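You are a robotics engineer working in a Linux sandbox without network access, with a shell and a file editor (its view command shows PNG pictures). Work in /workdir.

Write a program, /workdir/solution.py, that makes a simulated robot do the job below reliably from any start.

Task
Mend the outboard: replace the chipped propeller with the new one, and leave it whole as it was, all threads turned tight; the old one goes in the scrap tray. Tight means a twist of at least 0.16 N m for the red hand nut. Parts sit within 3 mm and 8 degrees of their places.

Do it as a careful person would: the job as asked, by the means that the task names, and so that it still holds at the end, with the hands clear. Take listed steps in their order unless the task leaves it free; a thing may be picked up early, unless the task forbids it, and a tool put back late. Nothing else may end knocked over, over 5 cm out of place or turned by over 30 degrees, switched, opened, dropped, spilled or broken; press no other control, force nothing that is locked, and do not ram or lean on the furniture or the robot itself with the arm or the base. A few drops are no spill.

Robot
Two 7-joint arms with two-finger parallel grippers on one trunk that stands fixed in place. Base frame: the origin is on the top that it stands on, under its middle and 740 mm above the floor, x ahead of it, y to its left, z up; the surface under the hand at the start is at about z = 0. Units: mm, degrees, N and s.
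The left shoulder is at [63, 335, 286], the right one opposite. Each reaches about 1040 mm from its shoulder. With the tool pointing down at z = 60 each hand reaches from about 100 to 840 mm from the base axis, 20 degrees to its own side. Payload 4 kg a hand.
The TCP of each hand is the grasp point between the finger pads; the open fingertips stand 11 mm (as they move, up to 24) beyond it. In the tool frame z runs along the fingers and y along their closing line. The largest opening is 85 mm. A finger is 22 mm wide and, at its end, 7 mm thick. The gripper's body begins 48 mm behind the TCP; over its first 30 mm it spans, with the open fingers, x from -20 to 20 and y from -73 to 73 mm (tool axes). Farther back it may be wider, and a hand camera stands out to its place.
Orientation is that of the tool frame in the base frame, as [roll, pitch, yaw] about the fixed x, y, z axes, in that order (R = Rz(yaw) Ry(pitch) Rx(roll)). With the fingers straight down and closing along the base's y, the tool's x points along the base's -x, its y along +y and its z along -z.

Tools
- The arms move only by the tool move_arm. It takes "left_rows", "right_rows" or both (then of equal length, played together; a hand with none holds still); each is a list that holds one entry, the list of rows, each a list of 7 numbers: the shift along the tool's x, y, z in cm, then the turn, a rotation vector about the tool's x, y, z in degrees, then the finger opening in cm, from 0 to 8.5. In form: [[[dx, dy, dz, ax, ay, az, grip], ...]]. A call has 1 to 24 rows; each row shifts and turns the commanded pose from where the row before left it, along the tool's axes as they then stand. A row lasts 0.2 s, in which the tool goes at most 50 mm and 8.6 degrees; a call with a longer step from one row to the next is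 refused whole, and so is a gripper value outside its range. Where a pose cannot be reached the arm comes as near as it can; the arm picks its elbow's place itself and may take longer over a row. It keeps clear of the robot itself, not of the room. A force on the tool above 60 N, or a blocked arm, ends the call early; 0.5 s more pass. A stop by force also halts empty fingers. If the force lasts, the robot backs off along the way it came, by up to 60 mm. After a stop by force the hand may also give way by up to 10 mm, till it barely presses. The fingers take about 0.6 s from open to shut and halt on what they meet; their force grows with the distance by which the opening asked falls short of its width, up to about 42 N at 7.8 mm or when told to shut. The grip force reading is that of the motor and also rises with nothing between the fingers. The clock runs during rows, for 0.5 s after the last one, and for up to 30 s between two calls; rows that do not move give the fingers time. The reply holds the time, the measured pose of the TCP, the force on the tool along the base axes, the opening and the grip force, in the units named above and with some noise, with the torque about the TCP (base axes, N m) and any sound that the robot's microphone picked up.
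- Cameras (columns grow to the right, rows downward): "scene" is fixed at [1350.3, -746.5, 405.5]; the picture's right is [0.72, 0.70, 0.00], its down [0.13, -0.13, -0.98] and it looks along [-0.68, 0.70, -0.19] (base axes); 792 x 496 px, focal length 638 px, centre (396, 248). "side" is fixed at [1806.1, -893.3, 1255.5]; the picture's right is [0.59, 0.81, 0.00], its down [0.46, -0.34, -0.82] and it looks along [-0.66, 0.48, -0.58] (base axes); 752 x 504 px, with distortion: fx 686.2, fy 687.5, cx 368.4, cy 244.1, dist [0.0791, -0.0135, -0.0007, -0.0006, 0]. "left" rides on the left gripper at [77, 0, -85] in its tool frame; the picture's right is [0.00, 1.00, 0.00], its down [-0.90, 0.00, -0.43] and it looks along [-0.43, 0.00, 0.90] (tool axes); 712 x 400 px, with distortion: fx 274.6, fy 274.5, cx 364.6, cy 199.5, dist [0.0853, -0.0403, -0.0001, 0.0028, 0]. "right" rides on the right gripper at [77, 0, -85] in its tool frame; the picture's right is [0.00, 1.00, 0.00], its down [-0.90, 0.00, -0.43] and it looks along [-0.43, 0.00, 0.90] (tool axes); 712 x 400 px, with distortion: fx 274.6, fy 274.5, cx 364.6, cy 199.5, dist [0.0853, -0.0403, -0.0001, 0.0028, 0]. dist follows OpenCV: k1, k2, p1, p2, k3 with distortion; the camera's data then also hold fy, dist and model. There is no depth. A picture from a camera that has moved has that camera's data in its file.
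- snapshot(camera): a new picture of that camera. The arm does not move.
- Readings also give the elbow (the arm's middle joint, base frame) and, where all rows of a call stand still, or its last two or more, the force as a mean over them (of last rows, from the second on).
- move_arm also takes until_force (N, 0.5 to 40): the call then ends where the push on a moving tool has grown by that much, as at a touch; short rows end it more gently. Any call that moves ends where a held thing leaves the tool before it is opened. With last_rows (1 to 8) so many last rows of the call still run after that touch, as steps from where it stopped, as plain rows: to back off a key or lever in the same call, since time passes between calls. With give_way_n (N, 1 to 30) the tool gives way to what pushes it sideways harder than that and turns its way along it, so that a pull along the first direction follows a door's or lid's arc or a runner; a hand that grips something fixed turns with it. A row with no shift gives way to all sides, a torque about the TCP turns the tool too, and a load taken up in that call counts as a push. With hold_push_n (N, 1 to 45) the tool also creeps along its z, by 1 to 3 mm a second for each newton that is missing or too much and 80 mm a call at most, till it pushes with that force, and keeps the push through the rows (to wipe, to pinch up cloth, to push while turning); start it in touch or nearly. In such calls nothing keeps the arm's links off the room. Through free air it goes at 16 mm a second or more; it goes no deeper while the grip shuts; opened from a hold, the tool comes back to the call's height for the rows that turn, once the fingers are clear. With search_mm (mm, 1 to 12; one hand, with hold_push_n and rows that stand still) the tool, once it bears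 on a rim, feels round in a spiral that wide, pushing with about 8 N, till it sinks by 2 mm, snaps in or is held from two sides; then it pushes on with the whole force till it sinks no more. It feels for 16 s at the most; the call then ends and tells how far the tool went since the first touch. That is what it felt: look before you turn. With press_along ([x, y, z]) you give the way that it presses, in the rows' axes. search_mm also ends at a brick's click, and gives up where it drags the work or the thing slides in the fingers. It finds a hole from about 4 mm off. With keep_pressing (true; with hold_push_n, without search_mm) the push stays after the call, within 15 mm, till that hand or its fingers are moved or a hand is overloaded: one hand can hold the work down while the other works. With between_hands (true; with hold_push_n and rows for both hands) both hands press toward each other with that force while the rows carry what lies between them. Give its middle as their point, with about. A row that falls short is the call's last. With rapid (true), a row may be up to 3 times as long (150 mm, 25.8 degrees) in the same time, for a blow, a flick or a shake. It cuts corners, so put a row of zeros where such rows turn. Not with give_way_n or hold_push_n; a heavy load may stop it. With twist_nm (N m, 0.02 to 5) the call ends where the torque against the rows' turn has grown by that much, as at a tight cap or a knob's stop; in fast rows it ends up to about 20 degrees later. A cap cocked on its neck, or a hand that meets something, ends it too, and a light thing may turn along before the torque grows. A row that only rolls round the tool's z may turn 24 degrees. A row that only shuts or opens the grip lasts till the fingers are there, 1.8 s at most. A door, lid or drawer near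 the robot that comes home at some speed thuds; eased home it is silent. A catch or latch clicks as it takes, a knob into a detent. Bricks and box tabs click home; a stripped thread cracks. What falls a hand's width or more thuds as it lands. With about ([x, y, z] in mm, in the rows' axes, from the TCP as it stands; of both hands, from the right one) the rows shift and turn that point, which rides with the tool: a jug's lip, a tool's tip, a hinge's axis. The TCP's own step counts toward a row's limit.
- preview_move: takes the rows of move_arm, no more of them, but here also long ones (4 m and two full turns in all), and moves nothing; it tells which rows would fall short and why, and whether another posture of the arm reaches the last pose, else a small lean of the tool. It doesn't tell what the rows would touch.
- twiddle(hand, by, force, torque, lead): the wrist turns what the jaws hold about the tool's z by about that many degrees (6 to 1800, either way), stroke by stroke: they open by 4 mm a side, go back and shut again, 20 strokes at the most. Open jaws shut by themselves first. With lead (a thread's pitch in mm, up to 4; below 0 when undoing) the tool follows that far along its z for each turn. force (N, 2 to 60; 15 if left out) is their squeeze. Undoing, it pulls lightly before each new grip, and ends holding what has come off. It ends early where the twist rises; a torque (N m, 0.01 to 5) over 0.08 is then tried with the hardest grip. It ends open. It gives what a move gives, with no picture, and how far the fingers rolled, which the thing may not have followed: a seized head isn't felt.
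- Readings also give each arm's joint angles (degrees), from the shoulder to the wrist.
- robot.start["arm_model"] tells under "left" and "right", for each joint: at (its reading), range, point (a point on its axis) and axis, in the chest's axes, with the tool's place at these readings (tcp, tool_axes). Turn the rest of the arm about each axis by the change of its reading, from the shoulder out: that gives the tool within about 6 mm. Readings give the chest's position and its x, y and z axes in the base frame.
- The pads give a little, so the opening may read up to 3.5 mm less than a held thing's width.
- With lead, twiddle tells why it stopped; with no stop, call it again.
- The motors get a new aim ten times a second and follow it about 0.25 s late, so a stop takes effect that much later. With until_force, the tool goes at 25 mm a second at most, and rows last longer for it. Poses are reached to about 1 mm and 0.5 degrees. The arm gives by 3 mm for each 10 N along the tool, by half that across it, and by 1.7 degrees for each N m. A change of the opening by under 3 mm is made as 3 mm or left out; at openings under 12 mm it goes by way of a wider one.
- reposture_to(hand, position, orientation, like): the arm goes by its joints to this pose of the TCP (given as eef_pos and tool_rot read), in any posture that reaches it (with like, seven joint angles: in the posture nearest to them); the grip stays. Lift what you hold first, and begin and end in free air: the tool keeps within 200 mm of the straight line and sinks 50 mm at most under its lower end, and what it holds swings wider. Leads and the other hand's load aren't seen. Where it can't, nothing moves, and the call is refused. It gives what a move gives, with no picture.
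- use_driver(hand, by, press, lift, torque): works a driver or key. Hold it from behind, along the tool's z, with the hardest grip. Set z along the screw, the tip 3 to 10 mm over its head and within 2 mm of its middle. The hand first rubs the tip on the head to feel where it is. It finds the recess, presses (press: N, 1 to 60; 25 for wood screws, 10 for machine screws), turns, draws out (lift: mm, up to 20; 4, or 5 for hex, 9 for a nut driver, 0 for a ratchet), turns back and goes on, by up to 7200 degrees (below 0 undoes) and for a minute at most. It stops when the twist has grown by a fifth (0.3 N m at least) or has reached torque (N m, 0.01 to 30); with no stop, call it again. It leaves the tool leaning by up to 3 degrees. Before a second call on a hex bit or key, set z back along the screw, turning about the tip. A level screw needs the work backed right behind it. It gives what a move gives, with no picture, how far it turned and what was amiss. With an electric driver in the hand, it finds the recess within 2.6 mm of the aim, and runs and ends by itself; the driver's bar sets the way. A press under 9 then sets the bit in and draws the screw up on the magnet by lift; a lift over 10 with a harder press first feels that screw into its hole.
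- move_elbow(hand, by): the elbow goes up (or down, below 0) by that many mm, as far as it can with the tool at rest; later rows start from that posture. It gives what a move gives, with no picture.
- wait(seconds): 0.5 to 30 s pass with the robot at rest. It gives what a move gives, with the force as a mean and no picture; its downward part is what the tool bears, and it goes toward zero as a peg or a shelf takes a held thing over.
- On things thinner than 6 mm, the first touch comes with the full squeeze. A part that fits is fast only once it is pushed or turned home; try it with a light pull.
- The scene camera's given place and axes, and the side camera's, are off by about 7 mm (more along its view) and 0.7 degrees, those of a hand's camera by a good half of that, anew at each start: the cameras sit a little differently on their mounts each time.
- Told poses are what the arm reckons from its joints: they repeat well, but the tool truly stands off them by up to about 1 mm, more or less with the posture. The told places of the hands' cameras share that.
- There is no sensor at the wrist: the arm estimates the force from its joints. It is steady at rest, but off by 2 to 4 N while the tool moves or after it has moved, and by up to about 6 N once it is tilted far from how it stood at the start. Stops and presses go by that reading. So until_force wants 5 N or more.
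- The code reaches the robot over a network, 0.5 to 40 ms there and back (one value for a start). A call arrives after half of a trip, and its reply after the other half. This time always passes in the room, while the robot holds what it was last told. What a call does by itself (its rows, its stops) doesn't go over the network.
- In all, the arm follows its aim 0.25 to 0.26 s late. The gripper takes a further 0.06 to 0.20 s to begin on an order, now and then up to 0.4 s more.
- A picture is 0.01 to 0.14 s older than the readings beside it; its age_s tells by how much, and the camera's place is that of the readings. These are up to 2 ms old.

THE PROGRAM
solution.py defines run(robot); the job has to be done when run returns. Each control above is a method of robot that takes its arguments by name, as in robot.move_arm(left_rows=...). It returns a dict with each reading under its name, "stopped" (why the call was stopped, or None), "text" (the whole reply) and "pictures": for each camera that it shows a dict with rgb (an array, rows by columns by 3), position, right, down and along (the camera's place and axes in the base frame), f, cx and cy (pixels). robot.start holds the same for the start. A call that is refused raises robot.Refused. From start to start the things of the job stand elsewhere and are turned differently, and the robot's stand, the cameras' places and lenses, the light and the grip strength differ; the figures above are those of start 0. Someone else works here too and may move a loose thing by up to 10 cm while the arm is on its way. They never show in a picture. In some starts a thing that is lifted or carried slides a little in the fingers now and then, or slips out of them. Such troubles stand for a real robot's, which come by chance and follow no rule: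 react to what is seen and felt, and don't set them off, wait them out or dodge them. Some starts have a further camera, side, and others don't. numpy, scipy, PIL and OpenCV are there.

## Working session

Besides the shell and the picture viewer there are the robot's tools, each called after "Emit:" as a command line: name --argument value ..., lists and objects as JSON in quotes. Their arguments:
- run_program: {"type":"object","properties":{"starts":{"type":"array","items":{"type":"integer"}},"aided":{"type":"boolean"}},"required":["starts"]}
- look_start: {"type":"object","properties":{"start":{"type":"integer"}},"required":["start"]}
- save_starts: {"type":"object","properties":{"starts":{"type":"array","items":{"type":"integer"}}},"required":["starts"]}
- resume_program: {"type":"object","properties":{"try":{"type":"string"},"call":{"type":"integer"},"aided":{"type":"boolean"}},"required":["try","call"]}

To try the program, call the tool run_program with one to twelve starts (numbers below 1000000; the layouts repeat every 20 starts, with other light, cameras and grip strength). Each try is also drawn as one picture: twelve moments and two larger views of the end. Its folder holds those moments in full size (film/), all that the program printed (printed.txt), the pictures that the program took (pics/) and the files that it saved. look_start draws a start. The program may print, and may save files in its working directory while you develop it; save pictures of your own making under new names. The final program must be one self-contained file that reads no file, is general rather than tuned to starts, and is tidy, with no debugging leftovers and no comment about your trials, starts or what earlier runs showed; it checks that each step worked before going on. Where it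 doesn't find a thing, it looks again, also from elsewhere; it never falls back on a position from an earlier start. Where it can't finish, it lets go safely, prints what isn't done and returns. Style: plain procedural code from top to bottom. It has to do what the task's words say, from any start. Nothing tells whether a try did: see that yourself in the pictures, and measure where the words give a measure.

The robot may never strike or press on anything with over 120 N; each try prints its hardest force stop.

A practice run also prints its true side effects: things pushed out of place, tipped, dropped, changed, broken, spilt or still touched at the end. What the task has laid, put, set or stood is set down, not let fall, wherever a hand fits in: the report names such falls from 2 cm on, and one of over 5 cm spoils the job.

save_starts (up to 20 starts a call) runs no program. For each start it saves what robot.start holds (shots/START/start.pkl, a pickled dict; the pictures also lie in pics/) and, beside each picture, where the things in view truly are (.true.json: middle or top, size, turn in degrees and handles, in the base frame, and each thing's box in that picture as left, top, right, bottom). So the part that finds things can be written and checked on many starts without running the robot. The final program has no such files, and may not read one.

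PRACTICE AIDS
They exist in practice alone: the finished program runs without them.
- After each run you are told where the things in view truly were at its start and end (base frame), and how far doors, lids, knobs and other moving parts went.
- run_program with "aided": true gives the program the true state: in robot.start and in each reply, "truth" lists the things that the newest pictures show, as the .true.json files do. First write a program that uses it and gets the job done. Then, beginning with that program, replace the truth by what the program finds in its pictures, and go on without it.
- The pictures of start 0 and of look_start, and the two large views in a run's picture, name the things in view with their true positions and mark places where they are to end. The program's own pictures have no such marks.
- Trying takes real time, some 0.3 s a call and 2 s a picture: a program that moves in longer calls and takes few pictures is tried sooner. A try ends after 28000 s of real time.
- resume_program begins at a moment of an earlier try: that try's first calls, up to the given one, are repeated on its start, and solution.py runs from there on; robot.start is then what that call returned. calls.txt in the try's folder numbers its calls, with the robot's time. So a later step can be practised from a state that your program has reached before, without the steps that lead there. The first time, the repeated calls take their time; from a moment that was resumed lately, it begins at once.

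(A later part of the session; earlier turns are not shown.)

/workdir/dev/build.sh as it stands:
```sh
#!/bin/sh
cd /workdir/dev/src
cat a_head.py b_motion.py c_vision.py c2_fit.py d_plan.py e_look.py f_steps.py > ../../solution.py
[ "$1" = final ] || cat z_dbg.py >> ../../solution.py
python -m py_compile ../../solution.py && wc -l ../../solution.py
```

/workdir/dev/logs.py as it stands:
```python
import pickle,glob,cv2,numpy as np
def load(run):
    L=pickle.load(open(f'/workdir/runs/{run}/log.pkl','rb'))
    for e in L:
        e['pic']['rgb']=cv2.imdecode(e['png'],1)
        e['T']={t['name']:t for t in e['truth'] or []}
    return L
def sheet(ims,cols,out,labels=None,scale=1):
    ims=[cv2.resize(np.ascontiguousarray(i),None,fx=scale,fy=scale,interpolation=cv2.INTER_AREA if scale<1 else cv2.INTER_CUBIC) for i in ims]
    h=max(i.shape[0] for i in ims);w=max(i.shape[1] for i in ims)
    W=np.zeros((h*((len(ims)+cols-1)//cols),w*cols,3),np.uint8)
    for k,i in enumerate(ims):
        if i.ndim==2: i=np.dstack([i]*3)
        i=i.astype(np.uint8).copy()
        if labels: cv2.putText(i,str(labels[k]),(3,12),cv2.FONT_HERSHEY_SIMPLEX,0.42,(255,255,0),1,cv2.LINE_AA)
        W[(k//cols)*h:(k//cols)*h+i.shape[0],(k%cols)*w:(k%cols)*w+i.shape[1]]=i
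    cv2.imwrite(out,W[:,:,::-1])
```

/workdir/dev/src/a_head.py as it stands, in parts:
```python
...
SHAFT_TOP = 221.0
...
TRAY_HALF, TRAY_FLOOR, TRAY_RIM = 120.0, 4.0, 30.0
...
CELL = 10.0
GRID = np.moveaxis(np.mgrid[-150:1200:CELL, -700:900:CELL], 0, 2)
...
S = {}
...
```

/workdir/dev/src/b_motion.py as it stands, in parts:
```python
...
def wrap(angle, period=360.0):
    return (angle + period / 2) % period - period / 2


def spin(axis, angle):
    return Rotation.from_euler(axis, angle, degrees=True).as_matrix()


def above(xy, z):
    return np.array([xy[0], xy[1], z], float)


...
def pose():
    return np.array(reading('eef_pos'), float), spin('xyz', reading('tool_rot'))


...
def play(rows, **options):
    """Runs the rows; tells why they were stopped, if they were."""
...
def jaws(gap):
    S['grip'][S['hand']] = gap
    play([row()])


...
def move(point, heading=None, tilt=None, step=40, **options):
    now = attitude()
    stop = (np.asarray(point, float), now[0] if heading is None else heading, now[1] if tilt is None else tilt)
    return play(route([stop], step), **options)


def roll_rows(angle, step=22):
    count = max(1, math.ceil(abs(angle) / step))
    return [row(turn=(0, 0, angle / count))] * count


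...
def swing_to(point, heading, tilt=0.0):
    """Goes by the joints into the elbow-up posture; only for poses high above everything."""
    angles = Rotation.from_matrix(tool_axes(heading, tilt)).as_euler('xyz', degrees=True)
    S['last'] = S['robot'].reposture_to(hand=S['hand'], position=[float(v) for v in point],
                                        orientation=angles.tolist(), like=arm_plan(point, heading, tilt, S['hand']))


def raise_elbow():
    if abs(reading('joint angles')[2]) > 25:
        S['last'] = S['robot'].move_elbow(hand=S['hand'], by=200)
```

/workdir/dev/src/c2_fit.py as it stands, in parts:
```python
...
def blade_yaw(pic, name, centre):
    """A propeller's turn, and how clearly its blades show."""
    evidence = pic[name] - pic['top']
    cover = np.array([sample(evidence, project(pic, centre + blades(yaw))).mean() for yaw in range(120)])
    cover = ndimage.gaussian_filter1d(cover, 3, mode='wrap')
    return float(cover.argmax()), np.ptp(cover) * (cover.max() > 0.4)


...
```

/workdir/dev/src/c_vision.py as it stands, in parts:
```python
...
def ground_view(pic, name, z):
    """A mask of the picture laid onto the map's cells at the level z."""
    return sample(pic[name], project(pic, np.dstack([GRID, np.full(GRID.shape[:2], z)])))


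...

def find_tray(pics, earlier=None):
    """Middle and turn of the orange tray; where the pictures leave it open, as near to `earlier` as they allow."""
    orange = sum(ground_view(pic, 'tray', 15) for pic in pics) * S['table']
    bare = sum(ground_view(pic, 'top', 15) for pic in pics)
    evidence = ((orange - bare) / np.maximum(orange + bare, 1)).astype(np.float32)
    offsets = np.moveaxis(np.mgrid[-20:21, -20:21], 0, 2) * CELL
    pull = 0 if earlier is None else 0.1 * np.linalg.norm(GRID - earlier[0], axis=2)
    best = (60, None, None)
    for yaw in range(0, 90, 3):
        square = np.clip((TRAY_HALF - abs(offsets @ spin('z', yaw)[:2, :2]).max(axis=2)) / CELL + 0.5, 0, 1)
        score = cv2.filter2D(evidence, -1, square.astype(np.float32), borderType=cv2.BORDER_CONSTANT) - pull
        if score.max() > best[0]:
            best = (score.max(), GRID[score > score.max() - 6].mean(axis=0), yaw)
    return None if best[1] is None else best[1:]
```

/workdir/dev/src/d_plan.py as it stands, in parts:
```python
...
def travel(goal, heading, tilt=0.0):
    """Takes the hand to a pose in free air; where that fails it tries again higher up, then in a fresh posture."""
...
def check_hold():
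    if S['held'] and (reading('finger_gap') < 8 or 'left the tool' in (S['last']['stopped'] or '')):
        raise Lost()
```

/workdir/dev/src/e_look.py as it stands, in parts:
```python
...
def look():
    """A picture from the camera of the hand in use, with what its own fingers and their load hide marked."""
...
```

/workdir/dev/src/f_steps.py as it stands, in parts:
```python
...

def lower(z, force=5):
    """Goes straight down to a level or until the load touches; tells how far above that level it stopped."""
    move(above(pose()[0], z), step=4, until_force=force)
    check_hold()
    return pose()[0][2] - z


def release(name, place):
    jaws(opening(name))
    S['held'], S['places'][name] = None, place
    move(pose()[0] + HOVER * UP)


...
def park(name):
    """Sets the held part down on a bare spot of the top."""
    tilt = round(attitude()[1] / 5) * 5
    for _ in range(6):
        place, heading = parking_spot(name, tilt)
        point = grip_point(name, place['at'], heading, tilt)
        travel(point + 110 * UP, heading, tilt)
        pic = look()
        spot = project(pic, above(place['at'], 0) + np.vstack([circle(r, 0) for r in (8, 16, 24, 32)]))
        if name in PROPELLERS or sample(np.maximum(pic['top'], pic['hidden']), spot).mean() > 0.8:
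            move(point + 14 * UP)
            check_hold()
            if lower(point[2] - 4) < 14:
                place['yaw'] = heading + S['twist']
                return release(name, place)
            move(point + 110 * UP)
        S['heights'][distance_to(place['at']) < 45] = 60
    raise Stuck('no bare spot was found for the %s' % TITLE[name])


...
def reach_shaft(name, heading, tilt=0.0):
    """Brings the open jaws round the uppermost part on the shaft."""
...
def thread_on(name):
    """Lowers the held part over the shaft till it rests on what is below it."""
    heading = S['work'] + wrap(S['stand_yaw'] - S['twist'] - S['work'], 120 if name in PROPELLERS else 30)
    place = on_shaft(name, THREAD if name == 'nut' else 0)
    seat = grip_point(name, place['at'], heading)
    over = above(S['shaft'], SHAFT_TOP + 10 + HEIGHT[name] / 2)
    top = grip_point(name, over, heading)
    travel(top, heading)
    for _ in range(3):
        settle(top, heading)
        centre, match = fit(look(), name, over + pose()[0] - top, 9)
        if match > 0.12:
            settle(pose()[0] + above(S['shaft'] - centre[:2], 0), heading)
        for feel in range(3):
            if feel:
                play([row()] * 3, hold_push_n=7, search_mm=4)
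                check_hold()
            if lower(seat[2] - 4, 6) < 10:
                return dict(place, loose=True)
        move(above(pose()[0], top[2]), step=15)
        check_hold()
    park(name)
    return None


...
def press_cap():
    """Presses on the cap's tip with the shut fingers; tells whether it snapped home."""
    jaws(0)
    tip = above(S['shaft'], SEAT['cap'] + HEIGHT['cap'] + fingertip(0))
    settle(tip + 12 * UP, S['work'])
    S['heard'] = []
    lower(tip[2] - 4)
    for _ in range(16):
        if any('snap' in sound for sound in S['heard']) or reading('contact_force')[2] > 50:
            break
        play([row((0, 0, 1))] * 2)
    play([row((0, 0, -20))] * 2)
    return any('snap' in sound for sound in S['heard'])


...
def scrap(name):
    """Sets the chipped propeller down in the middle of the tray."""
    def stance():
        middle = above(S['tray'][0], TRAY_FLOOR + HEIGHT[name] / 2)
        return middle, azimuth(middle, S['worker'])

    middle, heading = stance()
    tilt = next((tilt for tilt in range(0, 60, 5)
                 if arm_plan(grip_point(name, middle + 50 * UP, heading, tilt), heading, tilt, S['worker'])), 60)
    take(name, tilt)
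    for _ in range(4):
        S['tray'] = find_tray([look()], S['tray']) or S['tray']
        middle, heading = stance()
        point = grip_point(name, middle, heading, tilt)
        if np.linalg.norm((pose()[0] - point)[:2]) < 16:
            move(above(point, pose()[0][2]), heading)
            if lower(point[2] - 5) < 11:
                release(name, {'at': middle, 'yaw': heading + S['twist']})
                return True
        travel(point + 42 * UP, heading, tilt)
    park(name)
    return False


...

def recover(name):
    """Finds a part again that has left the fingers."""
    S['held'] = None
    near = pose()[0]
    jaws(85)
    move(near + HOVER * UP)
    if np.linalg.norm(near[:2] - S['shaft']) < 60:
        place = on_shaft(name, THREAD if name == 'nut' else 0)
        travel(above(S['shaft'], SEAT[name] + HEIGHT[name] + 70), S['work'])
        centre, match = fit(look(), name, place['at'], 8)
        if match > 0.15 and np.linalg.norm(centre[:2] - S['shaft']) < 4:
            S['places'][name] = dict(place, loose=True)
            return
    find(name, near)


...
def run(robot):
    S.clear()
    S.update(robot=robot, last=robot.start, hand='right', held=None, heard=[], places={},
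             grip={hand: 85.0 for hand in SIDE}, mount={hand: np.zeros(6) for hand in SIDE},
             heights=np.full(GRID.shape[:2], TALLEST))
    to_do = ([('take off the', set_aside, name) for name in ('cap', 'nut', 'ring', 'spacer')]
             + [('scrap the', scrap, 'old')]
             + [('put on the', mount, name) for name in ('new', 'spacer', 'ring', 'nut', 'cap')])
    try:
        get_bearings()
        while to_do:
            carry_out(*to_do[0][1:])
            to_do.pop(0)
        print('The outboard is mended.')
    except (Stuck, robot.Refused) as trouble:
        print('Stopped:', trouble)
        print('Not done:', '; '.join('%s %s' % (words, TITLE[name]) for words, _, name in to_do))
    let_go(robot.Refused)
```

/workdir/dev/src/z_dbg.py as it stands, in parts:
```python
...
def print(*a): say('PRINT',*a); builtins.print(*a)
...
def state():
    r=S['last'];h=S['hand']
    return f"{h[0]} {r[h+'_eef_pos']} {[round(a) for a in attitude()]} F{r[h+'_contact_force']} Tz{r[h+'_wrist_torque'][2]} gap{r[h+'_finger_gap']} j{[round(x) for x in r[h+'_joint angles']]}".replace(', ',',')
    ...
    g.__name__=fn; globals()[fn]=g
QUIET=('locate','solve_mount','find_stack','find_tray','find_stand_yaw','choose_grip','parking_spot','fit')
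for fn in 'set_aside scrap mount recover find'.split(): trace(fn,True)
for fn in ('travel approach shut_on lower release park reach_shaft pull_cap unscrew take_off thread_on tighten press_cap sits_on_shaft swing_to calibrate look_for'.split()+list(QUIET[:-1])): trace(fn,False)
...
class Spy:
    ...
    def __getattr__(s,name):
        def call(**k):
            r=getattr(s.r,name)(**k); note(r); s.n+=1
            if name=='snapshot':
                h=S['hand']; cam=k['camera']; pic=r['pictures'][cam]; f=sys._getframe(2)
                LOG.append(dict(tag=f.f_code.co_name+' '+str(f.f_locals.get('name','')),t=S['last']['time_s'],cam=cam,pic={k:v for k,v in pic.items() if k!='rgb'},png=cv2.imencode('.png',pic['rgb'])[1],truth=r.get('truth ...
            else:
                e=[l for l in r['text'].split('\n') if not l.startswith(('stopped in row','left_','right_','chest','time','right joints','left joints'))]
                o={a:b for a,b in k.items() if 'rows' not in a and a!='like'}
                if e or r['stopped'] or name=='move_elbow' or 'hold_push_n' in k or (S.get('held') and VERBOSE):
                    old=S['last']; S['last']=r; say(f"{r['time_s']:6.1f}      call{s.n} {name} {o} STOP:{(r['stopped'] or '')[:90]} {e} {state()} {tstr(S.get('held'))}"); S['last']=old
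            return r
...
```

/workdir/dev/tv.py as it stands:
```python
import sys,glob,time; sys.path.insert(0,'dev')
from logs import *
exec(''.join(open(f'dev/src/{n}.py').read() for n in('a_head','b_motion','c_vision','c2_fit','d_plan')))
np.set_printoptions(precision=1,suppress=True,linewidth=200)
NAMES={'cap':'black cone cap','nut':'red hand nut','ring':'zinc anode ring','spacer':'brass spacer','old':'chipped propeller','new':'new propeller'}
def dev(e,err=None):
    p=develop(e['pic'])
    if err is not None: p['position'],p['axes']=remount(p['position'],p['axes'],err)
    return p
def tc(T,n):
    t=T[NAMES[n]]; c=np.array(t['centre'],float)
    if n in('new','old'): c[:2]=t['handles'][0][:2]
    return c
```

Emit:
resume_program --try "019_start2" --call 202 --aided true

```text
start 2: the program ran to its end; ended at 375 s after 16 calls; force stops 0; side effects: none; picture: runs/021_start2/film.png
truly, at the start (base frame, mm): new propeller middle [408.0, -108.0, 26.0], turned -79.0 degrees; brass spacer middle [600.0, -20.0, 176.0], turned 0.0 degrees; zinc anode ring middle [600.0, -20.0, 188.0], turned 0.0 degrees; red hand nut middle [600.0, -20.0, 201.0], turned 0.0 degrees; black cone cap middle [600.0, -20.0, 225.0], turned 0.0 degrees; chipped propeller middle [604.0, -34.0, 144.0], turned 0.0 degrees; scrap tray top [848.0, -92.0, 4.0], turned -6.0 degrees; gear oil bottle middle [420.0, 360.0, 96.0], turned 0.0 degrees; peg basket middle [240.0, -280.0, 20.0], turned -9.0 degrees; marine grease tub middle [300.0, 340.0, 40.0], turned 0.0 degrees
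truly, at the end (base frame, mm): new propeller middle [586.0, -17.0, 144.0], turned -121.0 degrees; brass spacer middle [599.0, -20.0, 176.0], turned 0.0 degrees; zinc anode ring middle [600.0, -19.0, 188.0], turned 0.0 degrees; red hand nut middle [520.0, -220.0, 8.0], turned -90.0 degrees; black cone cap middle [400.0, 80.0, 15.0], turned 34.0 degrees; chipped propeller middle [858.0, -99.0, 30.0], turned 2.0 degrees; scrap tray top [848.0, -92.0, 4.0], turned -6.0 degrees; scrap tray middle [848.0, -92.0, 15.0], turned -6.0 degrees; gear oil bottle middle [420.0, 360.0, 96.0], turned 0.0 degrees; leaflet middle [854.0, 291.0, 133.0], turned -2.0 degrees; marine grease tub middle [300.0, 340.0, 40.0], turned 0.0 degrees
, -121.0, 0), ('bra', [599.0, -20.0, 176.0], 0.0, 0), ('zin', [600.0, -19.0, 205.0], 0.0, 0)]
step False 364.4 [599.6, -19.3, 222.0] [0.4, -1.4, -0.2] 37.6 [('new', [586.0, -17.0, 144.0], -121.0, 0), ('bra', [599.0, -20.0, 176.0], 0.0, 0), ('zin', [600.0, -19.0, 204.0], 0.0, 0)]
step False 365.1 [599.8, -19.1, 219.4] [0.0, -1.8, -0.2] 37.6 [('new', [586.0, -17.0, 144.0], -121.0, 0), ('bra', [599.0, -20.0, 176.0], 0.0, 0), ('zin', [600.0, -19.0, 201.0], 0.0, 0)]
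step False 365.9 [600.1, -18.9, 217.9] [0.0, -1.7, -0.1] 37.6 [('new', [586.0, -17.0, 144.0], -121.0, 0), ('bra', [599.0, -20.0, 176.0], 0.0, 0), ('zin', [600.0, -19.0, 200.0], 0.0, 0)]
step False 366.6 [600.2, -18.9, 215.8] [0.3, -1.7, -0.2] 37.6 [('new', [586.0, -17.0, 144.0], -121.0, 0), ('bra', [599.0, -20.0, 176.0], 0.0, 0), ('zin', [600.0, -19.0, 198.0], 0.0, 0)]
step False 367.3 [600.1, -19.0, 213.7] [0.1, -1.9, -0.4] 37.6 [('new', [586.0, -17.0, 144.0], -121.0, 0), ('bra', [599.0, -20.0, 176.0], 0.0, 0), ('zin', [600.0, -19.0, 196.0], 0.0, 0)]
step False 368.1 [600.2, -19.1, 211.8] [-0.1, -1.9, -0.4] 37.6 [('new', [586.0, -17.0, 144.0], -121.0, 0), ('bra', [599.0, -20.0, 176.0], 0.0, 0), ('zin', [600.0, -19.0, 194.0], 0.0, 0)]
step False 368.8 [600.1, -19.1, 209.5] [0.1, -1.3, -0.9] 37.6 [('new', [586.0, -17.0, 144.0], -121.0, 0), ('bra', [599.0, -20.0, 176.0], 0.0, 0), ('zin', [600.0, -19.0, 191.0], 0.0, 0)]
step False 369.6 [600.1, -19.0, 208.1] [0.1, -1.2, -1.1] 37.6 [('new', [586.0, -17.0, 144.0], -121.0, 0), ('bra', [599.0, -20.0, 176.0], 0.0, 0), ('zin', [600.0, -19.0, 190.0], 0.0, 0)]
step False 370.3 [600.0, -18.8, 205.7] [-0.4, -1.4, -0.1] 37.6 [('new', [586.0, -17.0, 144.0], -121.0, 0), ('bra', [599.0, -20.0, 176.0], 0.0, 0), ('zin', [600.0, -19.0, 188.0], 0.0, 0)]
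step False 371.1 [600.0, -18.8, 205.7] [-1.2, -1.8, 2.8] 37.6 [('new', [586.0, -17.0, 144.0], -121.0, 0), ('bra', [599.0, -20.0, 176.0], 0.0, 0), ('zin', [600.0, -19.0, 188.0], 0.0, 0)]
step False 371.8 [600.0, -18.8, 205.7] [-1.5, -2.2, 5.5] 37.6 [('new', [586.0, -17.0, 144.0], -121.0, 0), ('bra', [599.0, -20.0, 176.0], 0.0, 0), ('zin', [600.0, -19.0, 188.0], 0.0, 0)]
open 373.4 [599.9, -18.8, 205.6] [-0.3, -1.1, 0.0] 61.9 [('new', [586.0, -17.0, 144.0], -121.0, 0), ('bra', [599.0, -20.0, 176.0], 0.0, 0), ('zin', [600.0, -19.0, 188.0], 0.0, 0)]
up 374.5 [599.9, -18.9, 256.6] [-0.1, 0.0, -1.3] 61.9 [('new', [586.0, -17.0, 144.0], -121.0, 0), ('bra', [599.0, -20.0, 176.0], 0.0, 0), ('zin', [600.0, -19.0, 188.0], 0.0, 0)]
```

```bash
cd /workdir; python - <<'E'
s=open('dev/src/f_steps.py').read()
i=s.index('def lower('); j=s.index('def release(')
s=s[:i]+'''def lower(z):
    """Goes straight down, slowly at the last, till the load rests; tells how far above the level z that is."""
    for level, step in ((z + 3, 4), (z - 4, 1.2)):
        for _ in range(4):
            before = pose()[0][2]
            stopped = before > level + 0.5 and move(above(pose()[0], level), step=step, until_force=6)
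            check_hold()
            if not stopped:
                break
            if pose()[0][2] > before - 1 or pose()[0][2] < z + 1.5:
                return pose()[0][2] - z
    return pose()[0][2] - z


'''+s[j:]
s=s.replace("lower(point[2] - 4) < 14","lower(point[2]) < 9").replace("lower(seat[2] - 4, 6) < 10","lower(seat[2]) < 6").replace("lower(tip[2] - 4)","lower(tip[2])").replace("lower(point[2] - 5) < 11","lower(point[2]) < 6")
s=s.replace('''def recover(name):''','''def align(name):
    """Turns the propeller on the shaft till its blades stand as the old one's did; tells if they already did."""
    S['grip'][S['hand']] = 85
    travel(above(S['shaft'], SHAFT_TOP + 40), S['work'])
    place = S['places'][name]
    yaw, clearness = blade_yaw(look(), name, place['at'])
    error = wrap(yaw - S['stand_yaw'], 120)
    if abs(error) < 3.5 or clearness < 0.3:
        return True
    heading = S['work'] + wrap(error, 30)
    reach_shaft(name, heading)
    jaws(0)
    play(roll_rows(error, 5))
    release(name, place)
    return False


def recover(name):''')
s=s.replace("""             + [('put on the', mount, name) for name in ('new', 'spacer', 'ring', 'nut', 'cap')])""","""             + [('put on the', mount, name) for name in ('new', 'spacer', 'ring')]
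             + [('align the', align, 'new'), ('screw on the', mount, 'nut'), ('press on the', mount, 'cap')])""")
open('dev/src/f_steps.py','w').write(s)
s=open('dev/src/b_motion.py').read()
s=s.replace("[2]) > 25:","[2]) > 35:")
open('dev/src/b_motion.py','w').write(s)
s=open('dev/src/z_dbg.py').read()
s=s.replace("'set_aside scrap mount recover find'","'set_aside scrap mount recover find align'").replace("QUIET=('locate',","QUIET=('blade_yaw','locate',")
s=s.replace("if e or r['stopped'] or","if e or r['stopped'] and 'changed by as much' not in r['stopped'] or")
open('dev/src/z_dbg.py','w').write(s)
E
dev/build.sh
cat > dev/chk.py <<'E'
import sys,glob,re; sys.path.insert(0,'/workdir/dev')
from logs import *
N={'new':('new propeller',144),'spacer':('brass spacer',176),'ring':('zinc anode ring',187.5),'nut':('red hand nut',201),'cap':('black cone cap',225)}
for r in sorted(glob.glob(f'/workdir/runs/{sys.argv[1]}*_start*'),key=lambda r:(r.split('/')[-1][:3],int(r.split('start')[1]))):
    log=open(r+'/log.txt').read()
    ev=[l[:7].strip()+' '+' '.join(l[7:].split())[:60] for l in log.split('\n') if re.search(r'> recover|> find\(|EXC Stuck|PRINT (?!The outb)|Traceback|(mount|scrap|align)\(\w+\) = False|swing_to.*\d{3}\.\d\d',l)]
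    ev=[e for k,e in enumerate(ev) if 'EXC Stuck' not in e]
    print(r.split('/')[-1],'OK' if 'is mended' in log else 'FAIL','search',log.count("'search_mm'"),'|',' ; '.join(ev))
E
```

```text
1170 ../../solution.py
```

Emit:
run_program --starts '[0,20,21,23,25,26,27,28,29,33]' --aided true

```text
start 0: the program ran to its end; ended at 572 s after 331 calls; force stops 0; side effects: none; picture: runs/022_start0/film.png
truly, at the start (base frame, mm): new propeller middle [406.0, -156.0, 26.0], turned 26.0 degrees; brass spacer middle [550.0, 30.0, 176.0], turned 0.0 degrees; zinc anode ring middle [550.0, 30.0, 188.0], turned 0.0 degrees; red hand nut middle [550.0, 30.0, 201.0], turned 0.0 degrees; black cone cap middle [550.0, 30.0, 225.0], turned 0.0 degrees; chipped propeller middle [554.0, 16.0, 144.0], turned 0.0 degrees; scrap tray top [825.0, -54.0, 4.0], turned -31.0 degrees; gear oil bottle middle [370.0, 410.0, 96.0], turned 0.0 degrees
truly, at the end (base frame, mm): new propeller middle [553.0, 16.0, 144.0], turned -1.0 degrees; brass spacer middle [551.0, 30.0, 176.0], turned 1.0 degrees; zinc anode ring middle [550.0, 30.0, 188.0], turned 0.0 degrees; red hand nut middle [550.0, 30.0, 201.0], turned -89.0 degrees; black cone cap middle [550.0, 30.0, 225.0], turned 116.0 degrees; chipped propeller middle [828.0, -60.0, 30.0], turned -25.0 degrees; scrap tray top [825.0, -54.0, 4.0], turned -31.0 degrees; gear oil bottle middle [370.0, 410.0, 96.0], turned 0.0 degrees; marine grease tub middle [250.0, 390.0, 40.0], turned 0.0 degrees
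The outboard is mended.

start 20: the program ran to its end; ended at 571 s after 334 calls; force stops 0; side effects: none; picture: runs/022_start20/film.png
truly, at the start (base frame, mm): new propeller middle [406.0, -156.0, 26.0], turned 26.0 degrees; brass spacer middle [550.0, 30.0, 176.0], turned 0.0 degrees; zinc anode ring middle [550.0, 30.0, 188.0], turned 0.0 degrees; red hand nut middle [550.0, 30.0, 201.0], turned 0.0 degrees; black cone cap middle [550.0, 30.0, 225.0], turned 0.0 degrees; chipped propeller middle [554.0, 16.0, 144.0], turned 0.0 degrees; scrap tray top [825.0, -54.0, 4.0], turned -31.0 degrees; gear oil bottle middle [370.0, 410.0, 96.0], turned 0.0 degrees
truly, at the end (base frame, mm): new propeller middle [554.0, 17.0, 144.0], turned 0.0 degrees; brass spacer middle [551.0, 30.0, 176.0], turned -9.0 degrees; zinc anode ring middle [551.0, 30.0, 188.0], turned 0.0 degrees; red hand nut middle [550.0, 30.0, 201.0], turned -88.0 degrees; black cone cap middle [550.0, 30.0, 225.0], turned 29.0 degrees; chipped propeller middle [828.0, -59.0, 30.0], turned -25.0 degrees; scrap tray top [825.0, -54.0, 4.0], turned -31.0 degrees; gear oil bottle middle [370.0, 410.0, 96.0], turned 0.0 degrees; marine grease tub middle [250.0, 390.0, 40.0], turned 0.0 degrees
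The outboard is mended.

start 21: the program ran to its end; ended at 574 s after 335 calls; force stops 0; side effects: none; picture: runs/022_start21/film.png
truly, at the start (base frame, mm): new propeller middle [501.0, 402.0, 26.0], turned 45.0 degrees; brass spacer middle [330.0, 150.0, 176.0], turned -90.0 degrees; zinc anode ring middle [330.0, 150.0, 188.0], turned -90.0 degrees; red hand nut middle [330.0, 150.0, 201.0], turned -90.0 degrees; black cone cap middle [330.0, 150.0, 225.0], turned -90.0 degrees; chipped propeller middle [316.0, 146.0, 144.0], turned -90.0 degrees; scrap tray top [300.0, -108.0, 4.0], turned -83.0 degrees; leaflet middle [649.0, -117.0, 133.0], turned -88.0 degrees; scrap tray middle [300.0, -108.0, 15.0], turned -83.0 degrees
truly, at the end (base frame, mm): new propeller middle [341.0, 140.0, 144.0], turned 30.0 degrees; brass spacer middle [331.0, 150.0, 176.0], turned 0.0 degrees; zinc anode ring middle [330.0, 150.0, 188.0], turned -90.0 degrees; red hand nut middle [330.0, 150.0, 201.0], turned 120.0 degrees; black cone cap middle [330.0, 150.0, 225.0], turned -90.0 degrees; chipped propeller middle [283.0, -101.0, 30.0], turned -106.0 degrees; scrap tray top [300.0, -108.0, 4.0], turned -83.0 degrees
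The outboard is mended.

start 23: the program ran to its end; ended at 654 s after 392 calls; force stops 0; side effects: none; picture: runs/022_start23/film.png
truly, at the start (base frame, mm): new propeller middle [204.0, 96.0, 26.0], turned 25.0 degrees; brass spacer middle [550.0, 30.0, 176.0], turned 0.0 degrees; zinc anode ring middle [550.0, 30.0, 188.0], turned 0.0 degrees; red hand nut middle [550.0, 30.0, 201.0], turned 0.0 degrees; black cone cap middle [550.0, 30.0, 225.0], turned 0.0 degrees; chipped propeller middle [554.0, 16.0, 144.0], turned 0.0 degrees; scrap tray top [832.0, 30.0, 4.0], turned -5.0 degrees; gear oil bottle middle [370.0, 410.0, 96.0], turned 0.0 degrees; peg basket middle [190.0, -230.0, 20.0], turned -9.0 degrees
truly, at the end (base frame, mm): new propeller middle [554.0, 17.0, 144.0], turned 0.0 degrees; brass spacer middle [550.0, 29.0, 176.0], turned 30.0 degrees; zinc anode ring middle [550.0, 30.0, 188.0], turned 0.0 degrees; red hand nut middle [550.0, 30.0, 201.0], turned -89.0 degrees; black cone cap middle [550.0, 30.0, 225.0], turned 29.0 degrees; chipped propeller middle [839.0, 27.0, 30.0], turned -20.0 degrees; scrap tray top [832.0, 30.0, 4.0], turned -5.0 degrees; gear oil bottle middle [370.0, 410.0, 96.0], turned 0.0 degrees; marine grease tub middle [250.0, 390.0, 40.0], turned 0.0 degrees
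The outboard is mended.

start 25: the program ran to its end; ended at 566 s after 325 calls; force stops 0; side effects: none; picture: runs/022_start25/film.png
truly, at the start (base frame, mm): new propeller middle [340.0, -63.0, 26.0], turned -108.0 degrees; brass spacer middle [550.0, -70.0, 176.0], turned 0.0 degrees; zinc anode ring middle [550.0, -70.0, 188.0], turned 0.0 degrees; red hand nut middle [550.0, -70.0, 201.0], turned 0.0 degrees; black cone cap middle [550.0, -70.0, 225.0], turned 0.0 degrees; chipped propeller middle [554.0, -84.0, 144.0], turned 0.0 degrees; scrap tray top [868.0, -115.0, 4.0], turned 32.0 degrees; gear oil bottle middle [370.0, 310.0, 96.0], turned 0.0 degrees; marine grease tub middle [250.0, 290.0, 40.0], turned 0.0 degrees
truly, at the end (base frame, mm): new propeller middle [536.0, -67.0, 144.0], turned -119.0 degrees; brass spacer middle [550.0, -70.0, 176.0], turned 0.0 degrees; zinc anode ring middle [549.0, -70.0, 188.0], turned 1.0 degrees; red hand nut middle [550.0, -70.0, 201.0], turned -89.0 degrees; black cone cap middle [550.0, -70.0, 225.0], turned 0.0 degrees; chipped propeller middle [875.0, -127.0, 30.0], turned 0.0 degrees; scrap tray top [868.0, -115.0, 4.0], turned 32.0 degrees; gear oil bottle middle [370.0, 310.0, 96.0], turned 0.0 degrees
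The outboard is mended.

start 26: the program ran to its end; ended at 565 s after 322 calls; force stops 0; side effects: none; picture: runs/022_start26/film.png
truly, at the start (base frame, mm): new propeller middle [250.0, -63.0, 26.0], turned -46.0 degrees; brass spacer middle [600.0, -70.0, 176.0], turned 0.0 degrees; zinc anode ring middle [600.0, -70.0, 188.0], turned 0.0 degrees; red hand nut middle [600.0, -70.0, 201.0], turned 0.0 degrees; black cone cap middle [600.0, -70.0, 225.0], turned 0.0 degrees; chipped propeller middle [604.0, -84.0, 144.0], turned 0.0 degrees; scrap tray top [912.0, -170.0, 4.0], turned -1.0 degrees; gear oil bottle middle [420.0, 310.0, 96.0], turned 0.0 degrees; marine grease tub middle [300.0, 290.0, 40.0], turned 0.0 degrees; peg basket middle [240.0, -330.0, 20.0], turned -9.0 degrees
truly, at the end (base frame, mm): new propeller middle [586.0, -66.0, 144.0], turned -119.0 degrees; brass spacer middle [601.0, -70.0, 176.0], turned 0.0 degrees; zinc anode ring middle [599.0, -70.0, 188.0], turned 1.0 degrees; red hand nut middle [600.0, -70.0, 201.0], turned -89.0 degrees; black cone cap middle [600.0, -70.0, 225.0], turned 56.0 degrees; chipped propeller middle [923.0, -194.0, 30.0], turned -6.0 degrees; scrap tray top [912.0, -170.0, 4.0], turned -1.0 degrees; gear oil bottle middle [420.0, 310.0, 96.0], turned 0.0 degrees; marine grease tub middle [300.0, 290.0, 40.0], turned 0.0 degrees
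The outboard is mended.

start 27: the program ran to its end; ended at 571 s after 328 calls; force stops 0; side effects: none; picture: runs/022_start27/film.png
truly, at the start (base frame, mm): new propeller middle [405.0, -59.0, 26.0], turned -166.0 degrees; brass spacer middle [600.0, -20.0, 176.0], turned 0.0 degrees; zinc anode ring middle [600.0, -20.0, 188.0], turned 0.0 degrees; red hand nut middle [600.0, -20.0, 201.0], turned 0.0 degrees; black cone cap middle [600.0, -20.0, 225.0], turned 0.0 degrees; chipped propeller middle [604.0, -34.0, 144.0], turned 0.0 degrees; scrap tray top [880.0, -99.0, 4.0], turned 20.0 degrees; gear oil bottle middle [420.0, 360.0, 96.0], turned 0.0 degrees; peg basket middle [240.0, -280.0, 20.0], turned -9.0 degrees; marine grease tub middle [300.0, 340.0, 40.0], turned 0.0 degrees
truly, at the end (base frame, mm): new propeller middle [610.0, -10.0, 144.0], turned 120.0 degrees; brass spacer middle [600.0, -20.0, 176.0], turned 0.0 degrees; zinc anode ring middle [599.0, -20.0, 188.0], turned 0.0 degrees; red hand nut middle [600.0, -20.0, 201.0], turned -89.0 degrees; black cone cap middle [600.0, -20.0, 225.0], turned 29.0 degrees; chipped propeller middle [889.0, -104.0, 30.0], turned 1.0 degrees; scrap tray top [880.0, -100.0, 4.0], turned 20.0 degrees; gear oil bottle middle [420.0, 360.0, 96.0], turned 0.0 degrees; marine grease tub middle [300.0, 340.0, 40.0], turned 0.0 degrees
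The outboard is mended.

start 28: the program ran to its end; ended at 578 s after 344 calls; force stops 0; side effects: none; picture: runs/022_start28/film.png
truly, at the start (base frame, mm): new propeller middle [351.0, -61.0, 26.0], turned 150.0 degrees; brass spacer middle [600.0, -20.0, 176.0], turned 0.0 degrees; zinc anode ring middle [600.0, -20.0, 188.0], turned 0.0 degrees; red hand nut middle [600.0, -20.0, 201.0], turned 0.0 degrees; black cone cap middle [600.0, -20.0, 225.0], turned 0.0 degrees; chipped propeller middle [604.0, -34.0, 144.0], turned 0.0 degrees; scrap tray top [820.0, -121.0, 4.0], turned -15.0 degrees; gear oil bottle middle [420.0, 360.0, 96.0], turned 0.0 degrees; marine grease tub middle [300.0, 340.0, 40.0], turned 0.0 degrees; peg basket middle [240.0, -280.0, 20.0], turned -9.0 degrees
truly, at the end (base frame, mm): new propeller middle [611.0, -10.0, 144.0], turned 120.0 degrees; brass spacer middle [599.0, -21.0, 176.0], turned 0.0 degrees; zinc anode ring middle [601.0, -20.0, 188.0], turned 0.0 degrees; red hand nut middle [600.0, -20.0, 201.0], turned -89.0 degrees; black cone cap middle [600.0, -20.0, 225.0], turned -2.0 degrees; chipped propeller middle [831.0, -125.0, 30.0], turned 1.0 degrees; scrap tray top [820.0, -121.0, 4.0], turned -15.0 degrees; gear oil bottle middle [420.0, 360.0, 96.0], turned 0.0 degrees; marine grease tub middle [300.0, 340.0, 40.0], turned 0.0 degrees
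The outboard is mended.

start 29: the program ran to its end; ended at 569 s after 335 calls; force stops 0; side effects: none; picture: runs/022_start29/film.png
truly, at the start (base frame, mm): new propeller middle [436.0, 431.0, 26.0], turned 56.0 degrees; brass spacer middle [330.0, 150.0, 176.0], turned -90.0 degrees; zinc anode ring middle [330.0, 150.0, 188.0], turned -90.0 degrees; red hand nut middle [330.0, 150.0, 201.0], turned -90.0 degrees; black cone cap middle [330.0, 150.0, 225.0], turned -90.0 degrees; chipped propeller middle [316.0, 146.0, 144.0], turned -90.0 degrees; scrap tray top [339.0, -80.0, 4.0], turned -87.0 degrees; leaflet middle [597.0, -166.0, 133.0], turned -87.0 degrees; scrap tray middle [339.0, -80.0, 15.0], turned -87.0 degrees
truly, at the end (base frame, mm): new propeller middle [340.0, 139.0, 144.0], turned 30.0 degrees; brass spacer middle [330.0, 150.0, 176.0], turned -90.0 degrees; zinc anode ring middle [331.0, 150.0, 188.0], turned -60.0 degrees; red hand nut middle [330.0, 150.0, 201.0], turned -89.0 degrees; black cone cap middle [330.0, 150.0, 225.0], turned -90.0 degrees; chipped propeller middle [316.0, -80.0, 30.0], turned -102.0 degrees; scrap tray top [339.0, -80.0, 4.0], turned -87.0 degrees
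The outboard is mended.

start 33: the program ran to its end; ended at 506 s after 285 calls; force stops 0; side effects: none; picture: runs/022_start33/film.png
truly, at the start (base frame, mm): new propeller middle [381.0, 467.0, 26.0], turned 107.0 degrees; brass spacer middle [330.0, 250.0, 176.0], turned -90.0 degrees; zinc anode ring middle [330.0, 250.0, 188.0], turned -90.0 degrees; red hand nut middle [330.0, 250.0, 201.0], turned -90.0 degrees; black cone cap middle [330.0, 250.0, 225.0], turned -90.0 degrees; chipped propeller middle [316.0, 246.0, 144.0], turned -90.0 degrees; scrap tray top [221.0, -40.0, 4.0], turned -74.0 degrees; leaflet middle [620.0, -54.0, 133.0], turned -97.0 degrees
truly, at the end (base frame, mm): new propeller middle [381.0, 467.0, 26.0], turned 107.0 degrees; brass spacer middle [521.0, 509.0, 6.0], turned -54.0 degrees; zinc anode ring middle [460.0, 99.0, 6.0], turned 165.0 degrees; red hand nut middle [520.0, 430.0, 8.0], turned -152.0 degrees; black cone cap middle [400.0, 50.0, 15.0], turned -114.0 degrees; chipped propeller middle [329.0, 666.0, 26.0], turned -23.0 degrees; scrap tray top [221.0, -40.0, 4.0], turned -74.0 degrees
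Stopped: it failed again and again
Not done: scrap the chipped propeller; put on the new propeller; put on the spacer; put on the anode ring; align the new propeller; screw on the hand nut; press on the cone cap
```

```bash
cd /workdir; python dev/chk.py 022; grep -A26 "> scrap" runs/022_start33/log.txt | head -40 | cut -c1-230
```

```text
022_start0 OK search 1 | 75.8 > recover(cap) ; 78.7 > find(cap [391.6, 30.8, 186.5])
022_start20 OK search 1 | 326.6 > find(spacer [552.2, -179.5, 6.0])
022_start21 OK search 1 | 
022_start23 OK search 4 | 252.8 > recover(spacer) ; 255.2 > find(spacer [401.8, 112.6, 177.0]) ; 391.5 > find(spacer [350.6, 131.3, 6.0]) ; 405.3 > recover(spacer) ; 407.8 > find(spacer [347.6, 125.7, 137.3])
022_start25 OK search 1 | 
022_start26 OK search 2 | 
022_start27 OK search 0 | 
022_start28 OK search 1 | 
022_start29 OK search 1 | 288.2 > find(new [422.4, 434.5, 26.0])
022_start33 FAIL search 0 | 287.4 < scrap(old) = False | l [329.3,680.4,117.1] [52,0] F[-0.3,- ; 330.2 < scrap(old) = False | l [330.1,679.0,116.3] [53,0] F[1.1,0. ; 373.4 < scrap(old) = False | l [330.0,680.7,114.1] [52,0] F[-1.1,- ; 416.8 < scrap(old) = False | l [330.5,679.1,115.4] [52,0] F[-1.1,- ; 458.9 < scrap(old) = False | l [330.5,679.7,115.9] [52,0] F[0.3,0. ; 499.1 < scrap(old) = False | l [330.4,679.8,116.2] [53,0] F[-0.6,0 ; PRINT S topped: it failed again and again ; PRINT N ot done: scrap the chipped propeller; put on the new propell
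 244.7 > scrap(old)
 249.4    < travel([329.9, 250.8, 261.0] -15.00 0) = None | l [330.2,250.8,260.3] [-15,0] F[1.3,-0.2,-1.1] Tz-0.18 gap68.1 j[9,0,-7,116,0,64,-1] 
 256.2   < reach_shaft(old -15.00 0) = None | l [330.3,250.3,179.9] [-15,0] F[-0.2,-0.2,-0.8] Tz-0.2 gap68.1 j[9,7,-8,126,1,47,-3] T[330.0,250.0,144.0] y-90.0 t0
 257.8   < shut_on(old) = None | l [330.5,250.3,179.9] [-15,0] F[0.1,-0.4,-0.7] Tz-0.21 gap43.7 j[9,7,-8,126,1,47,-2] T[330.0,250.0,144.0] y-90.0 t0
 260.2  < take_off(old 0) = None | l [330.1,250.2,296.3] [-15,0] F[-0.3,0.3,-4.5] Tz-0.11 gap43.7 j[9,-2,-7,111,0,71,-1] T[330.0,250.0,260.0] y-90.0 t0
 260.2  < find_tray((pic) ([223.3, -46.7] 15)) = ([225.0, -50.0] 12) |  T[330.0,250.0,260.0] y-90.0 t0
 264.4  < travel([225.0, -50.0, 107.1] -66.53 0) = None | l [226.2,-50.6,104.4] [-66,0] F[-0.2,0.3,-3.1] Tz-0.11 gap43.7 j[50,32,-24,108,19,43,-18] T[226.0,-51.0,68.0] y-141.0 t0
 264.4  < find_tray((pic) ([225.0, -50.0] 12)) = ([230.0, -35.0] 18) |  T[226.0,-50.0,68.0] y-141.0 t0
 265.7  < travel([230.0, -35.0, 107.1] -65.03 0) = None | l [230.3,-34.3,107.8] [-65,0] F[-1.6,-1.2,-3.5] Tz-0.1 gap43.7 j[48,31,-24,111,18,42,-17] T[230.0,-34.0,72.0] y-140.0 t0
 265.7  < find_tray((pic) ([230.0, -35.0] 18)) = ([210.0, -35.0] 27) |  T[230.0,-34.0,72.0] y-140.0 t0
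 267.0  < travel([210.0, -35.0, 107.1] -67.66 0) = None | l [209.9,-34.6,106.8] [-68,0] F[0.2,-1.2,-3.7] Tz-0.2 gap43.7 j[49,30,-25,113,18,41,-18] T[210.0,-35.0,71.0] y-143.0 t1
 267.0  < find_tray((pic) ([210.0, -35.0] 27)) = ([230.0, -25.0] 15) |  T[210.0,-35.0,71.0] y-143.0 t1
 268.3  < travel([230.0, -25.0, 107.1] -64.41 0) = None | l [230.3,-24.8,107.7] [-64,0] F[0.4,-0.8,-2.4] Tz-0.15 gap43.7 j[47,30,-24,112,18,42,-17] T[230.0,-25.0,72.0] y-139.0 t0
 268.3   < parking_spot(old 0) = ({at=[330.0, 680.0, 26.0] yaw=None} 52.35) |  T[230.0,-25.0,72.0] y-139.0 t0
 280.3   < travel([330.0, 680.0, 171.1] 52.35 0) = None | l [330.2,679.3,168.7] [52,0] F[1.1,-0.5,-4.5] Tz-0.16 gap43.7 j[-40,27,18,100,-10,55,10] T[331.0,679.0,133.0] y-23.0 t0
 285.0   < lower(61.08) = 0.92 | l [329.8,680.2,62.0] [52,0] F[-0.7,-0.2,-1.9] Tz-0.07 gap43.7 j[-42,37,15,106,-14,38,13] T[330.0,680.0,26.0] y-23.0 t0
 287.4   < release(old {at=[330.0, 680.0, 26.0] yaw=337.55}) = None | l [329.3,680.4,117.1] [52,0] F[-0.3,-0.9,-0.8] Tz-0.16 gap68.1 j[-41,32,17,104,-12,47,11] T[330.0,680.0,26.0] y-23.0 t0
 287.4  < park(old) = None | l [329.3,680.4,117.1] [52,0] F[-0.3,-0.9,-0.8] Tz-0.16 gap68.1 j[-41,32,17,104,-12,47,11] T[330.0,680.0,26.0] y-23.0 t0
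 287.4 < scrap(old) = False | l [329.3,680.4,117.1] [52,0] F[-0.3,-0.9,-0.8] Tz-0.16 gap68.1 j[-41,32,17,104,-12,47,11] T[330.0,680.0,26.0] y-23.0 t0
 287.4 > scrap(old)
 287.4  < choose_grip(old 0) = (left 52.55 0) |  T[330.0,680.0,26.0] y-23.0 t0
 288.2   < travel([330.0, 680.0, 116.1] 52.55 0) = None | l [330.5,679.5,115.7] [53,0] F[-0.3,-0.9,0.6] Tz-0.05 gap68.1 j[-41,32,17,104,-12,46,11] 
 288.2    < blade_yaw(pic old [329.5, 681.1, 26.0]) = (98.00 1.66) |  T[330.0,680.0,26.0] y-23.0 t0
 288.2   < locate(pic old [330.0, 680.0, 26.0] 14) = {at=[329.5, 681.1, 26.0] yaw=98.00 match=0.45} |  T[330.0,680.0,26.0] y-23.0 t0
 291.9    < blade_yaw(pic old [328.8, 680.0, 26.0]) = (97.00 1.39) |  T[330.0,680.0,26.0] y-23.0 t0
 291.9   < locate(pic old [329.5, 681.1, 26.0] 7) = {at=[328.8, 680.0, 26.0] yaw=97.00 match=0.38} |  T[330.0,680.0,26.0] y-23.0 t0
 295.0  < approach(old 52.55 0) = True | l [329.2,679.7,60.9] [53,0] F[0.9,0.4,0.9] Tz-0.14 gap68.1 j[-43,37,14,107,-14,38,13] T[330.0,680.0,26.0] y-23.0 t0
 296.6  < shut_on(old) = None | l [329.3,679.8,60.8] [53,0] F[1.0,0.7,1.0] Tz-0.13 gap43.7 j[-43,37,14,107,-14,38,13] T[330.0,680.0,26.0] y-23.0 t0
 297.4  < find_tray((pic) ([230.0, -25.0] 15)) = None |  T[329.0,679.0,56.0] y-23.0 t0
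 308.2  < travel([230.0, -25.0, 107.1] -64.41 0) = None | l [231.1,-24.1,105.5] [-64,0] F[1.4,1.1,-3.3] Tz-0.13 gap43.7 j[47,30,-23,112,17,41,-17] T[231.0,-25.0,70.0] y-139.0 t0
 308.2  < find_tray((pic) ([230.0, -25.0] 15)) = ([208.3, -35.0] 18) |  T[231.0,-25.0,70.0] y-139.0 t0
 309.5  < travel([208.3, -35.0, 107.1] -67.88 0) = None | l [208.3,-35.2,106.8] [-68,0] F[1.8,0.3,-3.0] Tz-0.09 gap43.7 j[50,30,-24,112,18,42,-17] T[208.0,-36.0,72.0] y-143.0 t0
 309.5  < find_tray((pic) ([208.3, -35.0] 18)) = ([230.0, -25.0] 18) |  T[208.0,-36.0,72.0] y-143.0 t0
 310.8  < travel([230.0, -25.0, 107.1] -64.41 0) = None | l [231.0,-25.1,107.1] [-64,0] F[0.2,-1.1,-3.0] Tz-0.18 gap43.7 j[48,30,-23,112,18,41,-17] T[231.0,-26.0,72.0] y-140.0 t0
 310.8  < find_tray((pic) ([230.0, -25.0] 18)) = ([206.0, -38.0] 18) |  T[231.0,-26.0,72.0] y-140.0 t0
 312.1  < travel([206.0, -38.0, 107.1] -68.36 0) = None | l [204.7,-38.0,107.6] [-69,0] F[1.4,0.5,-4.2] Tz-0.05 gap43.7 j[51,30,-24,112,18,41,-17] T[205.0,-39.0,72.0] y-144.0 t0
 312.1   < parking_spot(old 0) = ({at=[330.0, 680.0, 26.0] yaw=None} 52.35) |  T[205.0,-39.0,72.0] y-144.0 t0
 322.7   < travel([330.0, 680.0, 171.1] 52.35 0) = None | l [328.5,680.9,171.5] [53,0] F[0.7,0.2,-3.9] Tz-0.13 gap43.7 j[-40,26,19,100,-10,55,10] T[329.0,681.0,137.0] y-23.0 t0
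 327.8   < lower(61.08) = -0.08 | l [329.9,679.3,61.0] [53,0] F[-0.4,-0.6,-1.3] Tz-0.18 gap43.7 j[-43,37,15,106,-15,38,14] T[331.0,679.0,26.0] y-23.0 t0
 330.2   < release(old {at=[330.0, 680.0, 26.0] yaw=97.65}) = None | l [330.1,679.0,116.3] [53,0] F[1.1,0.6,-0.7] Tz-0.25 gap68.1 j[-40,32,17,104,-12,46,11] T[331.0,679.0,26.0] y-23.0 t0
```

```bash
cd /workdir; python - <<'E'
s=open('dev/src/c_vision.py').read()
i=s.index('def find_tray')
s=s[:i]+'''def find_tray(pics, earlier=None):
    """Middle and turn of the orange tray; where the pictures leave it open, as near to `earlier` as they allow."""
    levels = (TRAY_FLOOR, TRAY_RIM)
    orange = sum(np.minimum(*(ground_view(pic, 'tray', z) for z in levels)) for pic in pics) * S['table']
    bare = sum(np.maximum(*(ground_view(pic, 'top', z) for z in levels)) for pic in pics)
    evidence = ((orange - bare) / np.maximum(orange + bare, 1)).astype(np.float32)

    def square(offsets, yaw):
        return np.clip((TRAY_HALF - abs(offsets @ spin('z', yaw)[:2, :2]).max(axis=2)) / CELL + 0.5, 0, 1)

    def pull(xy, yaw):
        if earlier is None:
            return 0
        return 0.15 * np.linalg.norm(xy - earlier[0], axis=-1) + 0.3 * abs(wrap(yaw - earlier[1], 90))

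    best, offsets = (60, None), np.moveaxis(np.mgrid[-20:21, -20:21], 0, 2) * CELL
    for yaw in range(0, 90, 3):
        kernel = square(offsets, yaw).astype(np.float32)
        score = cv2.filter2D(evidence, -1, kernel, borderType=cv2.BORDER_CONSTANT) - pull(GRID, yaw)
        if score.max() > best[0]:
            best = (score.max(), np.r_[GRID.reshape(-1, 2)[score.argmax()], yaw])
    if best[1] is None:
        return None
    fine = optimize.minimize(lambda q: pull(q[:2], q[2]) - (square(GRID - q[:2], q[2]) * evidence).sum(), best[1],
                             method='Nelder-Mead',
                             options={'initial_simplex': best[1] + np.diag([5, 5, 2, 0])[:, :3], 'xatol': 0.5}).x
    return fine[:2], fine[2]
'''
open('dev/src/c_vision.py','w').write(s)
E
cat > dev/t12.py <<'E'
from tv import *
import pickle
for r in sorted(glob.glob('runs/022_*')):
    L=load(r[5:]); T={}
    for e in L: T.update(e['T'])
    st=pickle.load(open(r+'/state.pkl','rb')); S.update(st)
    t=T['scrap tray']; tr=np.array(t.get('top',t.get('centre'))[:2])
    f=lambda x: 'None' if x is None else '%s %.0f'%((x[0]-tr).round(),wrap(x[1]-t['yaw'],90))
    t0=time.time(); cur=find_tray([dev(e) for e in L if e['tag'].startswith('survey')]); o=[f(cur)]
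    for e in [e for e in L if e['tag'].startswith('scrap')][:4]:
        p=dev(e,e['mount']); o.append(f(find_tray([p],cur))+' / '+f(find_tray([p],(cur[0]+(60,-60),cur[1]+15))))
    print(r[5:],' | '.join(o),round(time.time()-t0,1))
E
python dev/t12.py
```

```text
022_start0 [ 3. -2.] -0 | [ 1. -3.] 0 / [ 1. -3.] 1 | [-1. -0.] 0 / [-1. -0.] 0 1.0
022_start20 [ 3. -1.] -0 | [ 3. -5.] 0 / [ 4. -5.] 0 | [0. 2.] -0 / [0. 3.] 0 | [1. 2.] -0 / [2. 2.] 0 1.2
022_start21 [-1.  3.] 0 | [-1.  1.] 0 / [-1.  1.] 0 | [-1.  2.] 1 / [-0.  2.] 2 | [-0.  1.] 0 / [0. 1.] 0 1.3
022_start23 [8. 0.] 1 | [-1. -1.] 1 / [-1. -1.] 1 | [-4.  0.] 1 / [-4. -0.] 2 0.9
022_start25 [-0. -1.] -1 | [-1. -0.] -1 / [-1.  1.] -0 | [-0.  2.] 1 / [-0.  2.] 1 0.9
022_start26 [ 3. -5.] 1 | [ 3. -5.] 1 / [ 3. -5.] 1 | [ 3. -5.] 1 / [ 3. -5.] 1 1.1
022_start27 [ 3. -6.] -1 | [-1. -3.] -0 / [-1. -3.] -0 | [-3.  0.] -0 / [-3. -1.] 1 | [-2. -1.] 0 / [-2. -2.] 2 1.4
022_start28 [-2.  0.] -0 | [-1. -0.] -0 / [-0. -0.] -0 | [-1.  1.] -0 / [-1.  1.] -0 1.2
022_start29 [-0.  2.] 0 | [1. 1.] 0 / [7. 1.] 1 | [0. 2.] 0 / None 0.9
022_start33 [ 5. -3.] 1 | [ 1. -3.] 1 / [ 2. -4.] 2 | [0. 1.] 2 / [0. 2.] 2 | [-0.  0.] 1 / [ 0. -0.] 2 | [0. 5.] 1 / [0. 5.] 1 1.4
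```

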